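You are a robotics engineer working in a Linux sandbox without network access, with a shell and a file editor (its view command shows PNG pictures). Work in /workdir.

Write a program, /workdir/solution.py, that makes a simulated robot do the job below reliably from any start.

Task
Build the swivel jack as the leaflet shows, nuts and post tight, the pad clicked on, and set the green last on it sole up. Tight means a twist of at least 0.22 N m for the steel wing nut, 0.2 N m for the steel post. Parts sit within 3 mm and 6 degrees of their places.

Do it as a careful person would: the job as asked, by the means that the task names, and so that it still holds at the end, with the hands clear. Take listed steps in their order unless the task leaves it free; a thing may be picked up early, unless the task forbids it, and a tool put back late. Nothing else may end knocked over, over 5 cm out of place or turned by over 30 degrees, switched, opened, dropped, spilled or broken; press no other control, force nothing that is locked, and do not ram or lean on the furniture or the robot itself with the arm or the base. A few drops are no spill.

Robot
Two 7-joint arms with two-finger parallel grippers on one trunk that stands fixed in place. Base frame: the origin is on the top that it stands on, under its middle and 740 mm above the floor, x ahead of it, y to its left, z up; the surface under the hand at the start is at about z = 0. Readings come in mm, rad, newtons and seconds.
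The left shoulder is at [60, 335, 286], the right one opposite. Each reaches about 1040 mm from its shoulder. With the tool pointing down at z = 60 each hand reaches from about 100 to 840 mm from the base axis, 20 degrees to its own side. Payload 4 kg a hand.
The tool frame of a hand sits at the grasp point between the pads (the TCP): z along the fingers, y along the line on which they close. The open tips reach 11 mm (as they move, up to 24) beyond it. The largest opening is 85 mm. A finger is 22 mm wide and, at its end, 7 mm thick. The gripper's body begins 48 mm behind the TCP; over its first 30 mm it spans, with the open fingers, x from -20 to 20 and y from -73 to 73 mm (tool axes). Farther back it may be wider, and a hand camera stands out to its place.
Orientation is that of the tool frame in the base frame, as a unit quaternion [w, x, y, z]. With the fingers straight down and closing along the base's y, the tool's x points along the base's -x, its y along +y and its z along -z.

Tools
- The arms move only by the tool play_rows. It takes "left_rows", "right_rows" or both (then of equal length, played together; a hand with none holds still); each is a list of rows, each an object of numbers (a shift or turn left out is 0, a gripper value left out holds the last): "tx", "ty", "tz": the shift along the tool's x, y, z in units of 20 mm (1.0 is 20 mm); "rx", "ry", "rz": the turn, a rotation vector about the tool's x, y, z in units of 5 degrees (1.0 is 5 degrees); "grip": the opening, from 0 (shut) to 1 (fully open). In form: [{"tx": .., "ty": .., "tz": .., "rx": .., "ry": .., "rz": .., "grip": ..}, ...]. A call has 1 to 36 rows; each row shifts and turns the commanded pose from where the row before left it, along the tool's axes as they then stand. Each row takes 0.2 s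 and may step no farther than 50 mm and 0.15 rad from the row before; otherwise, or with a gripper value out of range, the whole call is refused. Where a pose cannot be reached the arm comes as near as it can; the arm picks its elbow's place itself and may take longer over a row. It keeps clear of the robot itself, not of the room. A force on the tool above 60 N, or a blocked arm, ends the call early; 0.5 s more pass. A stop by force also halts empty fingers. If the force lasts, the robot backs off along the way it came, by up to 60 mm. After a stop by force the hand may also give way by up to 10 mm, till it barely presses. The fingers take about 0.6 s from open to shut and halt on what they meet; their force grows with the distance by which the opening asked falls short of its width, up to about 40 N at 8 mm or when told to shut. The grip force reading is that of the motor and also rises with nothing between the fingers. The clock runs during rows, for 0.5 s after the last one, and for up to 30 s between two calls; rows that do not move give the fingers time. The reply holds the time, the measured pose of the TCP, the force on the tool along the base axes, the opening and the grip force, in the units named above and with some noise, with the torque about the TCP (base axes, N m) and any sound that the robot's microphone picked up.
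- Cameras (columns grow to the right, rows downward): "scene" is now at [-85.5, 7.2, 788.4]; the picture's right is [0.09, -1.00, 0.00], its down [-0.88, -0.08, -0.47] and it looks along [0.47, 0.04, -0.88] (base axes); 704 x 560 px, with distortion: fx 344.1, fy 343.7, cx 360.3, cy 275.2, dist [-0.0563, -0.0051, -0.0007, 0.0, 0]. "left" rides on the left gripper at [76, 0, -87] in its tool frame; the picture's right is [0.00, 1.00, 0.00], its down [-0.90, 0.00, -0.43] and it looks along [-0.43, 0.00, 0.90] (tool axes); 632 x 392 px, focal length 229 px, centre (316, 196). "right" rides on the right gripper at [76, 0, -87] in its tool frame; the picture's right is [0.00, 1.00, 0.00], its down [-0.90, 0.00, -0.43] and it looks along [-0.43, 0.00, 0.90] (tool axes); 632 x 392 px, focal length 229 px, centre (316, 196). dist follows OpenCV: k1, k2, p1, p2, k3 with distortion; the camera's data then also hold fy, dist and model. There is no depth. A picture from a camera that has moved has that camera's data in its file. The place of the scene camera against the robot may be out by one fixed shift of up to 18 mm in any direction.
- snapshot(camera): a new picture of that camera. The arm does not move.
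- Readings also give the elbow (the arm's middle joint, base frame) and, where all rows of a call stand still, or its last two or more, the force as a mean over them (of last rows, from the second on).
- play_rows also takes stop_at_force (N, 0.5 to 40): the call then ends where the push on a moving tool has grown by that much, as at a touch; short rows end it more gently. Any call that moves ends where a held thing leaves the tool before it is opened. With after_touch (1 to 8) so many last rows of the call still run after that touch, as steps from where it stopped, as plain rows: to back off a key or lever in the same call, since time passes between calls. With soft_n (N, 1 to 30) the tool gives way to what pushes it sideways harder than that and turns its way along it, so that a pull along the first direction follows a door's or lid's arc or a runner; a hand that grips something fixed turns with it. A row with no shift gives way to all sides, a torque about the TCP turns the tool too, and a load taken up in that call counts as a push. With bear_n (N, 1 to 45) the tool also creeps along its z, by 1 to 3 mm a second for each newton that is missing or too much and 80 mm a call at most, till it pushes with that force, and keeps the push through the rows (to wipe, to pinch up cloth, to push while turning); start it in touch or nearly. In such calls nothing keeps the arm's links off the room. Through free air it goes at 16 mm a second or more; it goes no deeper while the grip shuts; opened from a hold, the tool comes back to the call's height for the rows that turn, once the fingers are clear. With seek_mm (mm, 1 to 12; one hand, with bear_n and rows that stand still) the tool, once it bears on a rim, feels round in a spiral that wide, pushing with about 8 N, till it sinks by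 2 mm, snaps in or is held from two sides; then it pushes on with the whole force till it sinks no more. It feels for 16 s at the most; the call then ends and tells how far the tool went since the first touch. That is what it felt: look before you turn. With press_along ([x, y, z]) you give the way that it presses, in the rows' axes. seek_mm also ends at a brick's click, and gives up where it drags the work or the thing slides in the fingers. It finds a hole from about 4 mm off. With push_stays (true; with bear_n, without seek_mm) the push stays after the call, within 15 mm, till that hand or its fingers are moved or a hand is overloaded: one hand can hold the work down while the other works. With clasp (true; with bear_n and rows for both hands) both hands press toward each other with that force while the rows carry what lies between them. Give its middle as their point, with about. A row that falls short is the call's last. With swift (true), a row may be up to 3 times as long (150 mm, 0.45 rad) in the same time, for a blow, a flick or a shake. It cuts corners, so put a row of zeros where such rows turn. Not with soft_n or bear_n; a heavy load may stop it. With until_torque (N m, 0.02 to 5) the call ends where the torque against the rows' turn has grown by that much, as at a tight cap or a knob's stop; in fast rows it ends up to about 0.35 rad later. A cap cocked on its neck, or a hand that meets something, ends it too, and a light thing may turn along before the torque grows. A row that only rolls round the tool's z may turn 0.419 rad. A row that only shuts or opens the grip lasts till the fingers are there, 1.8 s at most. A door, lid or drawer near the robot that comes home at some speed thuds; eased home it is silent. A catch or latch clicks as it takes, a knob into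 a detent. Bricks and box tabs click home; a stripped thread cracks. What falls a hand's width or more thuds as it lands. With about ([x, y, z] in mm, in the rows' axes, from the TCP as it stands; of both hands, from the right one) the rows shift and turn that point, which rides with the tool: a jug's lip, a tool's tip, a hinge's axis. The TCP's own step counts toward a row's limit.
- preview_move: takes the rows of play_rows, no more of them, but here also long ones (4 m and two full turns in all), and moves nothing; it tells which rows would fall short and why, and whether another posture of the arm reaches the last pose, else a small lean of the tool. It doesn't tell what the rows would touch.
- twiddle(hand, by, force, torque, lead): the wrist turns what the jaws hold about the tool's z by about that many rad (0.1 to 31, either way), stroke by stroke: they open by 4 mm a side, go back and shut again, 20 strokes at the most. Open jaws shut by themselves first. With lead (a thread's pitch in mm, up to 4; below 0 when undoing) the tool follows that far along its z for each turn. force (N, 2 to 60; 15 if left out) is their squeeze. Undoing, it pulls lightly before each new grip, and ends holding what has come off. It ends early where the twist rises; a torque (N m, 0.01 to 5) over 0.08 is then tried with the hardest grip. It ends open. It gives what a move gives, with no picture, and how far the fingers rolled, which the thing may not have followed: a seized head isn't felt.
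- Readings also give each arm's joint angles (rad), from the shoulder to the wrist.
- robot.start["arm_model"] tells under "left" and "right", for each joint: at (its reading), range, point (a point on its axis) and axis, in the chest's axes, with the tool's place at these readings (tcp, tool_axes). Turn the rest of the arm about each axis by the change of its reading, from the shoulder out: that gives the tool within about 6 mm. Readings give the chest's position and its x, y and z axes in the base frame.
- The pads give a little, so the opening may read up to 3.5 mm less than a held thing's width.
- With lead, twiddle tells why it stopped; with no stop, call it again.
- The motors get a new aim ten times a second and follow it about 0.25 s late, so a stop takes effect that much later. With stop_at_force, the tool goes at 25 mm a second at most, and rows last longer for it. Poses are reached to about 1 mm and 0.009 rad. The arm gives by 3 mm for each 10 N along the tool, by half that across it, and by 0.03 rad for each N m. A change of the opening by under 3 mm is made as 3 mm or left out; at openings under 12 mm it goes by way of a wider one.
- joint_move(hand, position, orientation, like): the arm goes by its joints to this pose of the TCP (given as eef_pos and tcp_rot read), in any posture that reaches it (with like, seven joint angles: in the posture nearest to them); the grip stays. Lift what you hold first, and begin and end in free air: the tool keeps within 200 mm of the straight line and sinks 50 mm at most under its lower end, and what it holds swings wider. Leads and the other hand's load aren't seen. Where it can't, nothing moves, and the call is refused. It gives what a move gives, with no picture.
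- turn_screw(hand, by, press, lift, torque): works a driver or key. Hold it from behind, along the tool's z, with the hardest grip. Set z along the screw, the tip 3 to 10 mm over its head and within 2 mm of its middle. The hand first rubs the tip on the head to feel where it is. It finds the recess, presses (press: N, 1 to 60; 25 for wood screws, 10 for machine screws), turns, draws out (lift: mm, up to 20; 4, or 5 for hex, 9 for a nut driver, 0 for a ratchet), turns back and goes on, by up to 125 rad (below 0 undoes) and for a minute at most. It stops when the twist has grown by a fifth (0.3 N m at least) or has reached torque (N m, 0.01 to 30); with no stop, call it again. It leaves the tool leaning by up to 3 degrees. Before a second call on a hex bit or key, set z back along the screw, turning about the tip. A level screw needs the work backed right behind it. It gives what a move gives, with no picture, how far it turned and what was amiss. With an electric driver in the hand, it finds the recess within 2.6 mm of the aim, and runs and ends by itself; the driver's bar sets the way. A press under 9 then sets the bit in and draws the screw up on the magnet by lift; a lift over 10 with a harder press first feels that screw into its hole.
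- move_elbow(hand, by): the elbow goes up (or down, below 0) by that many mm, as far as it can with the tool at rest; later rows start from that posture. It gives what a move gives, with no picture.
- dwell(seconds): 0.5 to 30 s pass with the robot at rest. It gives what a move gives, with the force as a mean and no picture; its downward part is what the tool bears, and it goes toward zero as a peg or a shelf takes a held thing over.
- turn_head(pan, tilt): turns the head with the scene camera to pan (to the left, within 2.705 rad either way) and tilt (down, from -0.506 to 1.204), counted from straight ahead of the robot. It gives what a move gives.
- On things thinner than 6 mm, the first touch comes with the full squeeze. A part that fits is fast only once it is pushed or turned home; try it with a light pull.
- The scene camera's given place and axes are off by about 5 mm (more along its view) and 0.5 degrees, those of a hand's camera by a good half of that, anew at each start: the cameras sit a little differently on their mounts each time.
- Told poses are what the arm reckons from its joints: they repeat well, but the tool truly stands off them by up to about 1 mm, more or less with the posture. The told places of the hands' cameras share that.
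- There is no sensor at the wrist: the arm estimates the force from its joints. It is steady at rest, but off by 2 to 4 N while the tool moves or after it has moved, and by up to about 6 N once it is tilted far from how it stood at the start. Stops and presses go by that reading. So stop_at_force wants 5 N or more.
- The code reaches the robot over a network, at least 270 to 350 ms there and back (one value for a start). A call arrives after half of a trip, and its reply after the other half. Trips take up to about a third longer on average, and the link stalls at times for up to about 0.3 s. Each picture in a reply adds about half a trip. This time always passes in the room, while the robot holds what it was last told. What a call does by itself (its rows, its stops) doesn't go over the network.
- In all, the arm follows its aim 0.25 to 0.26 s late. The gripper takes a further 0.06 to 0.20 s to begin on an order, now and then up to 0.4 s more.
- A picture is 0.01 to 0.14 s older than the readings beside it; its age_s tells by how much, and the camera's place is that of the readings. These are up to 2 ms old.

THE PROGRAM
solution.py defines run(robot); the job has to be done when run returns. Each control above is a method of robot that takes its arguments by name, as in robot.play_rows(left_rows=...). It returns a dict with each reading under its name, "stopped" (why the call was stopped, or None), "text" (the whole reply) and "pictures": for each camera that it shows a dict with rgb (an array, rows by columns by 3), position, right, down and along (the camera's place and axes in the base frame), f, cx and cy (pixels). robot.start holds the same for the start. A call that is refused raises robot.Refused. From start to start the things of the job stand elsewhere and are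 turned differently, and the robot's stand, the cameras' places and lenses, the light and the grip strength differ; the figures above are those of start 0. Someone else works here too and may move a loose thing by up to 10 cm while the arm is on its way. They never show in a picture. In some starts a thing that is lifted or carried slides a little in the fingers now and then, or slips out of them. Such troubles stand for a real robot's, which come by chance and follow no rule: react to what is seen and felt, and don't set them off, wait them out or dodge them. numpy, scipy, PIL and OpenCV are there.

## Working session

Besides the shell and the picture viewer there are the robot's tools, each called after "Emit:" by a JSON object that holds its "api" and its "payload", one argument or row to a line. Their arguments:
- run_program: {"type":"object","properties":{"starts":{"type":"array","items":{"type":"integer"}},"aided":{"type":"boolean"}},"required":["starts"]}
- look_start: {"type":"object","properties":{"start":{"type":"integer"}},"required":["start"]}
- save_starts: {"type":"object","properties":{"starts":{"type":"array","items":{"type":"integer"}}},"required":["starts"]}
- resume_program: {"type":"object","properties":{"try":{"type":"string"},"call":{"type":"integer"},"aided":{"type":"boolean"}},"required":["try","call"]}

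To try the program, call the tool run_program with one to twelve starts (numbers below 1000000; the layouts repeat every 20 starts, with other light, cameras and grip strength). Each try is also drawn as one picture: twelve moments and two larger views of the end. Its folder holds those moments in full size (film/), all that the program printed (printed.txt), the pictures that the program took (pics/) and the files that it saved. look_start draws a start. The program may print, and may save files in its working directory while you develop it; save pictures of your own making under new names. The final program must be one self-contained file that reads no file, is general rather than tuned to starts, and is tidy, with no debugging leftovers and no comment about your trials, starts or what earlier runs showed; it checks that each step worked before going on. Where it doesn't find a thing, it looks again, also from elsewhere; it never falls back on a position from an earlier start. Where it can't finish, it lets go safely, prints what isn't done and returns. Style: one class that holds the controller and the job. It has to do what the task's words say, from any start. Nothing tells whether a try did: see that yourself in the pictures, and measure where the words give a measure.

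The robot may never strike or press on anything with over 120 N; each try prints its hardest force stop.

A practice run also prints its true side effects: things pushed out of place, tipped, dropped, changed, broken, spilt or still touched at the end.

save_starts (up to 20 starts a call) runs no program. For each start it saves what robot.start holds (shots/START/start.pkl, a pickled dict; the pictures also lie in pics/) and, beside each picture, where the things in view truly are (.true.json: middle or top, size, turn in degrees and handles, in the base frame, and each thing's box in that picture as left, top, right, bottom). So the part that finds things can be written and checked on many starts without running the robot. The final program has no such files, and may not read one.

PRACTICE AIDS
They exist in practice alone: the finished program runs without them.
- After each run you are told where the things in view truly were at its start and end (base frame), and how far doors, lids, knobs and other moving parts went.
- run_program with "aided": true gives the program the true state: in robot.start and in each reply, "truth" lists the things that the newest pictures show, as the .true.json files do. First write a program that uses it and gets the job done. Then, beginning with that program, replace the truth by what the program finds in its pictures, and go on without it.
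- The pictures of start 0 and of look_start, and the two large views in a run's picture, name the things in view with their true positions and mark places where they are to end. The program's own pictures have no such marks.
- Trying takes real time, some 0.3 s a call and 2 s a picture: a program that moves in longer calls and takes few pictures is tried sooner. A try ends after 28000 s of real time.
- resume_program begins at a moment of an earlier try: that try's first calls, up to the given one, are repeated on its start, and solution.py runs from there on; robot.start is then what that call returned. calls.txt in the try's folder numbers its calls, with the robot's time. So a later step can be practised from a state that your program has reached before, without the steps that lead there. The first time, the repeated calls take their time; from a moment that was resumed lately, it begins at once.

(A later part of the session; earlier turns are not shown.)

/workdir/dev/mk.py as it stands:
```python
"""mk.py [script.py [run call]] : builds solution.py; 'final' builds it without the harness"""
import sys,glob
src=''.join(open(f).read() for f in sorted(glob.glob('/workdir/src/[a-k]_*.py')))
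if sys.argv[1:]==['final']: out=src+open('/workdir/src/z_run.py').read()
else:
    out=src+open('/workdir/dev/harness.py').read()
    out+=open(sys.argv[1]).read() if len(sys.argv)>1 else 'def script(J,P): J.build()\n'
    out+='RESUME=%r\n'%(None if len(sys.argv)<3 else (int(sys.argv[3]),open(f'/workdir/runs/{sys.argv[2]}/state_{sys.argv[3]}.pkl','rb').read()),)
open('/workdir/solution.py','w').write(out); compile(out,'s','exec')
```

```bash
cd /workdir; cat src/d_find.py src/g_class.py
```

```text
# ---------------------------------------------------------------- finding things by colour

def chroma(rgb):
    tones = np.log(cv2.GaussianBlur(rgb.astype(np.float32), (0, 0), 0.7) + 6)
    return tones[..., ::2] - tones[..., 1:2]


def wood_tint(view):
    """The colour cast of the bench top, which fills most of a view from above."""
    rows, columns = np.nonzero(view.free[::4, ::4])
    spots = on_level(view, 4 * np.c_[columns, rows], 0)
    bench = (np.abs(spots[:, :2] - (300, 100)) < (220, 500)).all(1)
    tints = view.chroma[::4, ::4][rows[bench], columns[bench]]
    warmth = tints[:, 0] - tints[:, 1]
    return np.median(tints[warmth > np.percentile(warmth, 40)], axis=0)


def colours_of(tints):
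    """The colour of each pixel, from its tint against the wood's."""
    red, blue = np.moveaxis(tints, -1, 0)
    return np.select([(red < -0.4) & (red + blue < -0.6), red < -0.27, (blue < -0.27) & (red < 0.3),
                      (red > 0.25) & (blue > -0.1 - red / 5), blue - 0.6 * red > 0.21],
                     [GREEN, TEAL, GOLD, RED, GREY], WOOD).astype(np.uint8)


def fill(canvas, pixels, value):
    outline = cv2.convexHull((np.clip(pixels, -2e4, 2e4) * 16).astype(np.int32))
    cv2.fillConvexPoly(canvas, outline, value, shift=4)


def paint(canvas, shape, T, view, corner=(0, 0), value=None):
    """Draws the shape's pieces from the back to the front, each in its colour or all in one value."""
    pieces = [(apply(T, piece.corners), piece.colour) for piece in shape.solids]
    for points, colour in sorted(pieces, key=lambda piece: -piece[0].mean(0) @ view.T[:3, 2]):
        depth = (points - view.T[:3, 3]) @ view.T[:3, 2] - 30
        ahead = depth > 0
        share = depth[ahead, None] / (depth[ahead, None] - depth[~ahead])
        cut = points[ahead, None] + share[..., None] * (points[~ahead] - points[ahead, None])
        if ahead.any():
            pixels = project(view, np.vstack([points[ahead], cut.reshape(-1, 3)]))[0]
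            fill(canvas, pixels - corner, colour if value is None else value)


def colour_match(shape, T, view, evidence, reach=0):
    """How well the shape's outline fits the evidence of its colour, and the best shift in pixels."""
    corners = apply(T, shape.corners)
    pixels = project(view, corners)[0]
    corner, size = np.floor(pixels.min(0)) - 5, np.ceil(np.ptp(pixels, axis=0)).astype(int) + 11
    if size.max() > 700:
        return 0.0, np.zeros(2)
    drawn = np.zeros(size[::-1], np.uint8)
    paint(drawn, shape, T, view, corner)
    inside, covered = (drawn == shape.colour).astype(np.float32), (drawn > 0).astype(np.uint8)
    if shape.plain:
        top, depth = np.full(size[::-1], 0.15, np.float32), shape.plain + 9 * np.sin(np.radians(tilt_of(T)))
        fill(top, pixels[corners[:, 2] > corners[:, 2].max() - depth] - corner, 1)
        inside *= top
    for x, y, radius, low, high in shape.holes:
        z = high if T[2, 2] > 0 else low
        if z is not None:
            fill(inside, project(view, apply(T, turned((radius, z), x=x, y=y, sides=12)))[0] - corner, 0)
    around = cv2.dilate(covered, np.ones((7, 7), np.uint8)) > covered
    stencil = (inside / max(inside.sum(), 1) - around / max(around.sum(), 1)).astype(np.float32)
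    window = cv2.warpAffine(evidence, np.c_[np.eye(2), reach - corner], tuple(size + 2 * reach),
                            flags=cv2.INTER_NEAREST, borderValue=0.3)
    _, best, _, at = cv2.minMaxLoc(cv2.matchTemplate(window, stencil, cv2.TM_CCORR))
    return max(best, 0.0), np.array(at, float) - reach


def mark_plates(view, built):
    """Notes where the view shows the tops of the built plates, and where those look smooth and thus bare.

    Teal paint hardly stands out from the bed, so there it is told by being a little greener.
    """
    faces, grey, green = np.zeros_like(view.colours), view.tones.mean(2), -cv2.blur(view.chroma.sum(2), (3, 3))
    cool = np.isin(view.colours, (GREY, TEAL))
    pieces = [(apply(thing.T, piece.corners), k == 0 and thing.name in PLATES and thing.name != "index block")
              for thing in built for k, piece in enumerate(thing.shape.solids)]
    pieces.append((apply(built[0].T, LABEL + 0.1 * UP), False))
    for number, (points, wide) in enumerate(sorted(pieces, key=lambda piece: piece[0][:, 2].max())):
        pixels, depth = project(view, points)
        if depth.min() > 30:
            fill(faces, pixels, 0)
            fill(faces, pixels[points[:, 2] > points[:, 2].max() - 1], wide * (number + 1))
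    for number in np.unique(faces * view.free)[1:]:
        face = smooth = cv2.erode((view.free & (faces == number)).astype(np.uint8), np.ones((3, 3), np.uint8)) > 0
        for _ in range(3):
            trust = (smooth + 0.02 * face).astype(np.float32)
            shading = cv2.blur(grey * trust, (61, 61)) / (cv2.blur(trust, (61, 61)) + 1e-6)
            smooth = face & (np.abs(grey - shading) < 0.05)
        if number == 1 and face.any():
            teal = face & cool & (green > np.median(green[face]) + 0.08)
            view.colours[teal], smooth[teal] = TEAL, False
        view.plates, view.bare = view.plates | face, view.bare | smooth & cool


def evidence_of(view, colour, others):
    """1 where the view shows the colour, 0 where not, and a little where other things are in the way."""
    covered = (~view.free).astype(np.uint8)
    for shape, T in others:
        if shape.solids[0].colour != WOOD:
            paint(covered, shape, T, view, value=1)
    covered = (cv2.dilate(covered, np.ones((3, 3), np.uint8)) > 0) & ~view.plates
    return np.where(covered, 0.3, (view.colours == colour) & ~view.bare).astype(np.float32)


def shows_colour(shape, T, view):
    """Whether any of the shape's colour is there. Steel may take on any colour."""
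    return shape.colour == GREY or colour_match(shape, T, view, evidence_of(view, shape.colour, ()))[0] > 0.1


def blobs(view, evidence):
    """Patches of the colour, as their pixel and their area in mm2 on the bench.

    On the plates a patch runs together with the shadows, so there its thickest parts count as patches too.
    """
    mask = cv2.morphologyEx((evidence > 0.5).astype(np.uint8), cv2.MORPH_OPEN, np.ones((2, 2), np.uint8))
    mask = cv2.dilate(mask, np.ones((3, 3), np.uint8))
    _, _, stats, centres = cv2.connectedComponentsWithStats(mask)
    thick = cv2.GaussianBlur(cv2.distanceTransform(mask * view.plates, cv2.DIST_L2, 5), (0, 0), 2)
    cores = (thick > 3) & (thick == cv2.dilate(thick, np.ones((21, 21), np.uint8)))
    pixels = np.vstack([centres[1:], np.argwhere(cores)[:, ::-1]])
    areas = np.r_[stats[1:, cv2.CC_STAT_AREA], 6 * thick[cores] ** 2]
    return zip(pixels, areas * (project(view, on_level(view, pixels, 20))[1] / view.f) ** 2)


class JackBuilder:
    """The controller for both arms, and the job. A step that cannot be done raises RuntimeError."""

    def __init__(self, robot):
        self.robot, self.reading = robot, robot.start
        self.mount = {camera: np.eye(4) for camera in (*HANDS, "scene")}
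        self.wood = {}
        self.fixtures = [(TRUNK, np.eye(4))]
        self.bed, self.things = None, []
        self.held = dict.fromkeys(HANDS)
        self.aimed = {hand: self.tool(hand) for hand in HANDS}
        self.lost = {name: [] for name in KINDS}
        self.shunned, self.empty, self.snapped = [], [], False

    # ------------------------------------------------------------ readings and moves

    def tool(self, hand):
        turn = Rotation.from_quat(np.roll(self.reading[hand + "_tcp_rot"], -1))
        return pose(self.reading[hand + "_eef_pos"], turn.as_matrix())

    def width(self, hand):
        return self.reading[hand + "_gripper_width"]

    def force(self, hand):
        return np.array(self.reading[hand + "_wrist_force"])

    def call(self, control, **arguments):
        """Runs a control of the robot; returns why it was stopped or refused, if it was."""
        try:
            self.reading = getattr(self.robot, control)(**arguments)
        except self.robot.Refused as refusal:
            return f"refused: {refusal}"
        if "hand" in arguments:
            self.aimed[arguments["hand"]] = self.tool(arguments["hand"])
        self.snapped |= "snap" in str(self.reading.get("heard"))
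        return self.reading["stopped"]

    def follow(self, hand, way, opening=None, **options):
        """Moves the tool through the poses and keeps track of the commanded one, on which rows build."""
        for first in range(0, len(way), 36):
            leg = [self.aimed[hand], *way[first:first + 36]]
            rows = rows_through(leg)
            if opening is not None:
                rows[0]["grip"] = float(np.clip(opening / FULLY_OPEN, 0, 1))
            stopped = self.call("play_rows", **{hand + "_rows": rows}, **options)
            stopped = stopped or "out of reach" in self.reading["text"] and "out of reach"
            now = self.tool(hand)
            if stopped and "on the row's line" in stopped:
                self.aimed[hand] = min((T for A, B in zip(leg, leg[1:]) for T in between(A, B, 0.2, 0.5)),
                                       key=lambda T: sum(gap(T, now)))
            elif "bear_n" in options and not stopped:
                drawn = now if "seek_mm" in options else leg[-1]
                self.aimed[hand] = shifted(drawn, ((now - drawn)[2, 3] - GIVE * self.force(hand)[2]) * UP)
            elif stopped or max(gap(leg[-1], now)) > 25:
                self.aimed[hand] = now
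            else:
                free = not options and max(gap(leg[0], leg[-1])) > 8
                self.aimed[hand] = part_way(leg[-1], now, 0.4 * free)
            if stopped:
                if "left the tool" in stopped:
                    self.holding(hand)
                return stopped
        return None

    def glide(self, hand, goal, step=20.0, **options):
        return self.follow(hand, between(self.aimed[hand], goal, step), **options)

    def rise(self, hand, by, step=20.0):
        return self.glide(hand, shifted(self.aimed[hand], by * UP), step)

    def set_opening(self, hand, width):
        self.follow(hand, [self.aimed[hand]], width)

    def obstacles(self, *but):
        return self.fixtures + [(thing.shape, thing.T) for thing in self.things
                                if thing.hand is None and not any(thing is other for other in but)]

    def room(self, hand, T, enough):
        """The clearance of the hand, with what it holds, if it stood at T."""
        others, thing, other = self.obstacles(), self.held[hand], partner(hand)
        others.append((hand_shape(self.width(other)), self.tool(other)))
        if self.held[other]:
            others.append((self.held[other].shape, self.tool(other) @ self.held[other].in_hand))
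        least = clearance(hand_shape(self.width(hand)), T, others, enough)
        return min(least, clearance(thing.shape, T @ thing.in_hand, others, enough)) if thing else least

    def routes(self, hand, goal):
        """Clear ways to the goal, the lowest first."""
        start, heavy = self.aimed[hand], self.held[hand] and self.held[hand].shape.radius > 100
        at_ends = min(self.room(hand, T, 30) for T in (start, goal))
        at_ends = min(at_ends - 1, 0.7 * at_ends)
        heights = 0, *max(start[2, 3], goal[2, 3]) + np.array([0, 35, 70, 120, 180, 250])
        for erect, height, detour in product((True, False), heights, (0, 130)):
            way = course(hand, start, goal, height, detour, (25.0, 5.0) if heavy else (45.0, 8.0), erect)
            if all(strain_at(hand, T) < np.inf and self.room(hand, T, 21) >= min(20, at_ends + min(
                    np.linalg.norm((T - end)[:2, 3]) for end in (start, goal)) / 8) for T in way[1:]):
                yield way

    def in_reach(self, hand, way):
        """Whether the arm, from its present posture, follows the whole way."""
        stride = -(-len(way) // 36)
        rows = rows_through([*way[:-1:stride], way[-1]])
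        try:
            return "every row is in reach" in self.robot.preview_move(**{hand + "_rows": rows})["text"]
        except self.robot.Refused:
            return False

    def go(self, hand, goal, then=(), opening=None):
        for way in islice(self.routes(hand, goal), 3):
            if self.in_reach(hand, [*way, goal, *then]):
                return not self.follow(hand, way[1:] or way, opening) and max(gap(self.tool(hand), goal)) < 5
        return False

    def travel(self, hand, goal, then=(), opening=None):
        """Goes through free air to the goal, in a posture that also reaches the poses `then`."""
        self.untwist(hand, 2.3)
        self.raise_elbow(hand)
        return (self.go(hand, goal, then, opening) or self.unroll(hand) and self.go(hand, goal, then, opening)
                or self.untwist(hand, 1.4) and self.go(hand, goal, then, opening))

    def unroll(self, hand):
        """Turns a wrist that is near the end of its roll back toward the middle."""
        roll = self.reading[hand + "_joint angles"][6] * (1 if hand == "left" else -1)
        way = rolled(self.aimed[hand], -75 * np.sign(roll), 15)
        return abs(roll) > 2.2 and all(self.room(hand, T, 11) > 10 for T in way) and not self.follow(hand, way)

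    def raise_elbow(self, hand, beyond=80):
        """Lifts an elbow that has swung far to the side."""
        way = unit(wrist_of(self.tool(hand)) - SHOULDERS[hand])
        elbow = self.reading[hand + "_elbow"] - SHOULDERS[hand]
        out = elbow - elbow @ way * way
        sunk = np.linalg.norm(out) * np.hypot(*way[:2]) - out[2]
        if sunk > beyond:
            self.call("move_elbow", hand=hand, by=min(float(sunk), 400.0))

    def untwist(self, hand, beyond):
        """Brings an arm whose shoulder or wrist is wound up beyond that angle back into its plain posture.

        The joints are moved where the upper arm is nearly upright and the wrist nearly straight.
        """
        joints = self.reading[hand + "_joint angles"]
        if max(abs(joints[0]), abs(joints[2]), abs(joints[4]) + 0.7 * (joints[5] < 0)) < beyond:
            return False
        T = parked(hand, 550, 330, -42)
        if not any(self.go(hand, S) for S in (T, *(parked(hand, aside=aside) for aside in (48, 20, -5)))):
            return False
        joints, strain = postures(hand, T)
        return not self.call("joint_move", hand=hand, position=T[:3, 3].tolist(), like=joints[strain.argmin()].tolist(),
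                             orientation=np.roll(Rotation.from_matrix(T[:3, :3]).as_quat(), 1).tolist())

    def park(self, hand):
        if gap(self.tool(hand), parked(hand))[0] > 30 and self.travel(hand, parked(hand)):
            if self.untwist(hand, 1.8):
                self.go(hand, parked(hand))
            self.raise_elbow(hand, 10)

    def make_way(self, hand):
        self.park(partner(hand))

    # ------------------------------------------------------------ looking

    def view_of(self, camera, picture):
        rgb, centre = np.ascontiguousarray(picture["rgb"]), np.array([picture["cx"], picture["cy"]]) - 0.5
        axes = np.column_stack([picture["right"], picture["down"], picture["along"]])
        told = pose(picture["position"], Rotation.from_matrix(axes).as_matrix())
        if "dist" in picture:
            lens = np.array([[picture["f"], 0, centre[0]], [0, picture["f"], centre[1]], [0, 0, 1]])
            rgb = cv2.undistort(rgb, lens, np.array(picture["dist"], float))
        view = Record(told=told, T=told @ self.mount[camera], f=picture["f"], centre=centre, chroma=chroma(rgb),
                      tones=cv2.GaussianBlur(np.sqrt(rgb.astype(np.float32) / 255), (0, 0), 0.6))
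        fingers = np.zeros(rgb.shape[:2], np.uint8)
        if camera in HANDS:
            paint(fingers, hand_shape(self.width(camera)).in_view, self.tool(camera), view, value=1)
        view.free = cv2.dilate(fingers, np.ones((5, 5), np.uint8)) == 0
        view.plates = view.bare = np.zeros_like(view.free)
        if camera not in self.wood:
            self.wood[camera] = wood_tint(view)
        view.colours = colours_of(view.chroma - self.wood[camera])
        return view

    def look(self, camera):
        return self.view_of(camera, self.robot.snapshot(camera=camera)["pictures"][camera])

    def look_at(self, hand, point, yaws=None, distance=270.0, leans=FROM_ABOVE):
        """A view of the point from one of these sides, or None if the hand gets to none."""
        now = yaw_between(pointing_down(0), self.tool(hand))
        options = []
        for (i, yaw), (k, lean) in product(enumerate(yaws or now + np.array([0, 30, -30, 60, -60, 100, -100, 180])),
                                           enumerate(leans)):
            T = viewing(point, yaw, lean, distance)
            awkward = 9 * (abs(winding(hand, T)) > 155) + max(0, -60 - wrist_of(T)[0]) / 10
            options.append((strain_at(hand, T) + 0.3 * i + 0.3 * k + awkward, T))
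        options = [T for cost, T in sorted(options, key=lambda option: option[0])
                   if cost < np.inf and self.room(hand, T, 25) >= 25]
        for T in options[:3]:
            if self.travel(hand, T, opening=None if self.held[hand] else FULLY_OPEN):
                return self.look(hand)
        return None

    def pinpoint(self, hand, shape, T, view, others):
        """The shape's pose near T in this view, and the camera's own share in it.

        That share turns with the hand, so a second view after a quarter turn tells it from the true place.
        """
        start, first, slack = self.aimed[hand], self.tool(hand), (2, 2, 0.01, 0.01, 0.01, 0.01)
        T = fit(shape, T, [view], slack, (4, 3, 2, 2), others())
        sides = [twisted(start, 0, turn * UP, T[:3, 3]) for turn in (90, -90)]
        if not any(self.go(hand, side) for side in sorted(sides, key=lambda side: abs(winding(hand, side)))):
            return T, np.zeros(3)
        second = fit(shape, T, [self.look(hand)], slack, (4, 3, 2, 2), others())
        turn = spin(yaw_between(first, self.tool(hand)))[:2, :2]
        share = np.r_[np.linalg.solve(np.eye(2) - turn, (T - second)[:2, 3]), 0]
        self.go(hand, start)
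        return T, share * (np.linalg.norm(share) < 3.5)

    def floor_under(self, points, margin=0.0, sunk=False):
        """The height of the bench, the board or whatever else bears at each point. The swivel arm has room under it."""
        level = np.zeros(len(points))
        plates = [(thing.shape, thing.T) for thing in self.built() if thing.name in PLATES]
        for shape, T in plates + self.fixtures[1:3 if sunk else 4]:
            piece = shape.solids[0]
            local = apply(inverse(T), points) * (1, 1, 0) + piece.corners.mean(0) * UP
            under = (points[:, 2] < T[2, 3]) & (shape is KINDS["swivel arm"])
            bears = (distance_to(piece, local) < margin) & ~under
            level = np.maximum(level, bears * (T[2, 3] + piece.corners[:, 2].max()))
        return level

    def settled(self, shape, T, spread=1.0):
        """T lowered or raised until the shape, or that share of its spread, rests on what is under it."""
        middle = apply(T, shape.middle)
        points = middle + (apply(T, shape.skin) - middle) * (spread, spread, 1)
        in_holder = shape is KINDS["brass pin"] and tilt_of(T) < 10
        return shifted(T, (self.floor_under(points, -2.5, in_holder) - points[:, 2]).max() * UP)

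    def likeness(self, shape, T, views, others):
        """How well colour and edges in the views speak for the shape at T, from 0 to 1."""
        colour = [colour_match(shape, T, view, evidence_of(view, shape.colour, others), 1)[0] for view in views]
        return np.mean(colour) * edge_support(shape, T, views, others) if views else 0.0

    def showing(self, shape, T, views, others, count=3):
        """The nearest of the views that show most of the shape."""
        points = apply(T, shape.skin[::7])
        scored = [(np.linalg.norm(view.T[:3, 3] - T[:3, 3]) / share ** 2, view) for view in views
                  for share in [unhidden(view, points, others).mean()] if share > 0.45]
        return [view for _, view in sorted(scored, key=lambda pair: pair[0])[:count]]

    def measure(self, shape, T, views, others, thorough=False):
        """The likeness and the pose of a loose part near T: flat on its floor, or else leaning."""
        flat, others = T, in_the_way(shape, T, views, others)
        for reaches in ((6, 4), (3, 2, 2)):
            flat = self.settled(shape, self.levelled(shape, flat))
            flat = fit(shape, flat, views, (9, 9, 0.1, 0.1, 0.1, 20), reaches, others)
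        found = [((0.9 if tumbled(shape, flat) else 1.1) * self.likeness(shape, flat, views, others), flat)]
        if len(views) > 1 or shape.radius > 50:
            starts = [T]
            if thorough:
                middle, leans = apply(flat, shape.middle), np.array([28, 58]) * min(1, 50 / shape.radius)
                starts += [self.settled(shape, twisted(flat, 0, spin(way)[:3, 0] * lean, middle))
                           for way in range(0, 360, 90) for lean in leans]
            for start in starts:
                leaning = fit(shape, start, views, (9, 9, 6, 20, 20, 20), (7, 5, 4, 3, 2, 2), others)
                resting, level = self.settled(shape, leaning), self.levelled(shape, leaning)
                turned_over = shape.twin and gap(level, flat)[1] > 60
                if gap(resting, leaning)[0] < 3.5 and gap(level, leaning)[1] > 4 and not turned_over:
                    found.append((self.likeness(shape, leaning, views, others), resting))
        return max(found, key=lambda pair: pair[0])

    @staticmethod
    def levelled(shape, T):
        """T tipped into the nearest way in which the shape rests on a flat floor."""
        own = [pose(turn=rest)[2, :3] for rest in (*shape.rests, shape.twin or UPRIGHT)] + [-UP] * shape.reversible
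        ups = [T[:3, :3] @ up for up in own]
        if not shape.period:
            ups = [up[2] * T[:3, 2] + abs(up[0]) * unit(UP - T[2, 2] * T[:3, 2]) for up in own]
        elif shape.period == 180:
            ups += [T[:3, :3] @ (up * (-1, -1, 1)) for up in own]
        return twisted(T, 0, tip_over(max(ups, key=lambda up: up[2]), UP), apply(T, shape.middle))

    def guesses(self, shape, view, evidence, pixel):
        """The likeliest poses of the shape over a patch of its colour, for each way in which it may rest."""
        best, raised = [], self.floor_under(on_level(view, [pixel], 70))[0]
        for rest in shape.rests:
            span, found = shape.period if rest in (UPRIGHT, UPSIDE_DOWN) else 180 if shape.reversible else 360, []
            for yaw, z in product(range(0, max(span, 1), 20 if shape.radius < 40 else 10), {0, raised * (raised > 40)}):
                T = spin(yaw) @ pose(z * UP, rest)
                for _ in range(2):
                    centre = apply(T, shape.body)
                    T = self.settled(shape, shifted(T, on_level(view, pixel, centre[2]) - centre), 0.4)
                centre = apply(T, shape.body)
                at, depth = project(view, centre)
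                score, shift = colour_match(shape, T, view, evidence, int(min(shape.radius, 30) * view.f / depth))
                found.append((score, shifted(T, on_level(view, at + shift, centre[2]) - centre)))
            found.sort(key=lambda pair: -pair[0])
            best += [(score - 0.1 * k, T) for k, (score, T) in enumerate(found[:2]) if score > 0.3]
        return [T for score, T in best if score > max(score for score, _ in best) - 0.2]

    def candidates(self, names, views, others):
        """Likely poses of parts of one colour, best first, as (likeness in one view, name, pose)."""
        patches, tried, found = [], [], []
        for view in views:
            evidence = evidence_of(view, KINDS[names[0]].colour, others)
            for pixel, area in blobs(view, evidence):
                at = on_level(view, pixel, 20)
                if 50 < area < 30000 and (np.abs(at[:2] - (300, 110)) < (360, 640)).all():
                    patches.append((np.linalg.norm(at - view.T[:3, 3]) / area ** 0.25, at, area, pixel, view, evidence))
        for _, at, area, pixel, view, evidence in sorted(patches, key=lambda patch: patch[0]):
            if sum(np.linalg.norm(at - earlier) < 25 for earlier in tried) < 2:
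                tried.append(at)
                for name in dict.fromkeys(names):
                    shape = KINDS[name]
                    for T in self.guesses(shape, view, evidence, pixel) if 0.1 < area / shape.radius ** 2 < 7 else ():
                        T = fit(shape, T, [view], (9, 9, 0.1, 0.1, 0.1, 20), (5, 3, 2))
                        score = colour_match(shape, T, view, evidence, 1)[0] * edge_support(shape, T, [view], others)
                        found.append((score * (0.5 if tumbled(shape, T) else 1), name, T))
        return sorted(found, key=lambda entry: -entry[0])

    def bar(self, shape, at, strictness):
        """The likeness that a part needs to count as seen there.

        Shadows on the bed and the print on the board's tag look like steel, and a spot that felt empty is suspect.
        """
        local = apply(inverse(self.bed.T), at)[:2]
        deceptive = (np.abs(local) < (125, 70)).all() or shape.radius < 35 and (np.abs(local - TAG) < (62, 16)).all()
        misses = sum(np.linalg.norm(at - spot) < 25 for spot in self.empty)
        return strictness * (shape.least + 0.1 * (shape.colour == GREY and deceptive)) + 0.06 * misses

    def spot(self, names, views, strictness=1.0):
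        """Adds the named parts to the known things wherever the views show them."""
        for colour in (GREEN, TEAL, RED, GOLD, GREY):
            wanted, others, patches = [name for name in names if KINDS[name].colour == colour], self.obstacles(), []
            for score, name, T in self.candidates(wanted, views, others) if wanted else ():
                shape, at = KINDS[name], apply(T, KINDS[name].middle)
                rivals = [patch for patch in patches if np.linalg.norm(patch.at - at) < 20 + shape.radius / 3]
                seen = self.showing(shape, T, views, others) if score > shape.least / 3 else []
                if seen and len(rivals) < 4 and not any(patch.score > max(0.4, 1.5 * score) for patch in rivals):
                    score, T = self.measure(shape, T, seen, others)
                    patches.append(Record(name=name, shape=shape, T=T, at=at, views=seen, score=score))
            for patch in sorted(patches, key=lambda patch: -patch.score):
                taken = any(distance_to(piece, apply(inverse(thing.T), patch.at)) < 5 for thing in self.things
                            if thing.hand is None and not thing.built for piece in thing.shape.solids)
                if patch.name in wanted and patch.score > patch.shape.least / 3 and not taken:
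                    if patch.score < 0.35:
                        patch.score, patch.T = self.measure(patch.shape, patch.T, patch.views, others, True)
                    if patch.score > self.bar(patch.shape, patch.at, strictness):
                        wanted.remove(patch.name)
                        self.things = [thing for thing in self.things if thing.name != patch.name or thing.score]
                        self.things.append(Record(**vars(patch), hand=None, built=False))

    def built(self):
        return [thing for thing in self.things if thing.built]

    def missing(self):
        known = [thing.name for thing in self.things if thing.score]
        return [name for name in KINDS for _ in range(1 + (name in PAIRS) - known.count(name))]

    def find_bed(self, view):
        """The bed's pose from the patch of its size and colour, or None."""
        evidence, found = evidence_of(view, GREY, ()), [(0.12, None)]
        for pixel, area in blobs(view, evidence):
            if 15000 < area < 70000:
                middle = on_level(view, pixel, BED_LEVEL + 10) - 10 * UP
                turns = [shifted(spin(yaw), middle) for yaw in range(0, 180, 10)]
                T = max(turns, key=lambda T: colour_match(BED, T, view, evidence)[0])
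                for end in (0, 180):
                    T = fit(BED, T @ spin(end), [view], (30, 30, 0.1, 0.1, 0.1, 10), (12, 8, 5, 3, 2))
                    label = project(view, apply(T, [(x, -58, 10) for x in range(50, 112, 4)]))[0]
                    shine = cv2.remap(view.tones, *label.T[:, None].astype(np.float32), cv2.INTER_LINEAR).mean()
                    found.append((self.likeness(BED, T, [view], ()) + 0.2 * (shine - 0.7), T))
        return max(found, key=lambda pair: pair[0])[1]

    def set_out(self, T):
        """Lays out the bed and what stands around it."""
        self.bed = Record(name="bed", shape=BED, T=T, score=1.0, hand=None, built=True)
        self.things = [self.bed]
        board = pose(T[:3, 3] + (BOARD_TOP - BED_LEVEL) * UP, (0, 0, heading(T[:3, 0])))
        self.fixtures = [(TRUNK, np.eye(4))] + [(shape, board) for shape in (BOARD, RACK, HOLDER, LEAFLET, FLANNEL)]
```

```bash
cd /workdir; cp -r src src_041; python3 dev/mk.py final; cat src/z_run.py; wc solution.py; python3 -m pyflakes solution.py 2>&1 | head
```

```text
def run(robot):
    JackBuilder(robot).work()
  2289  15227 123758 solution.py
python3.13: No module named pyflakes
```

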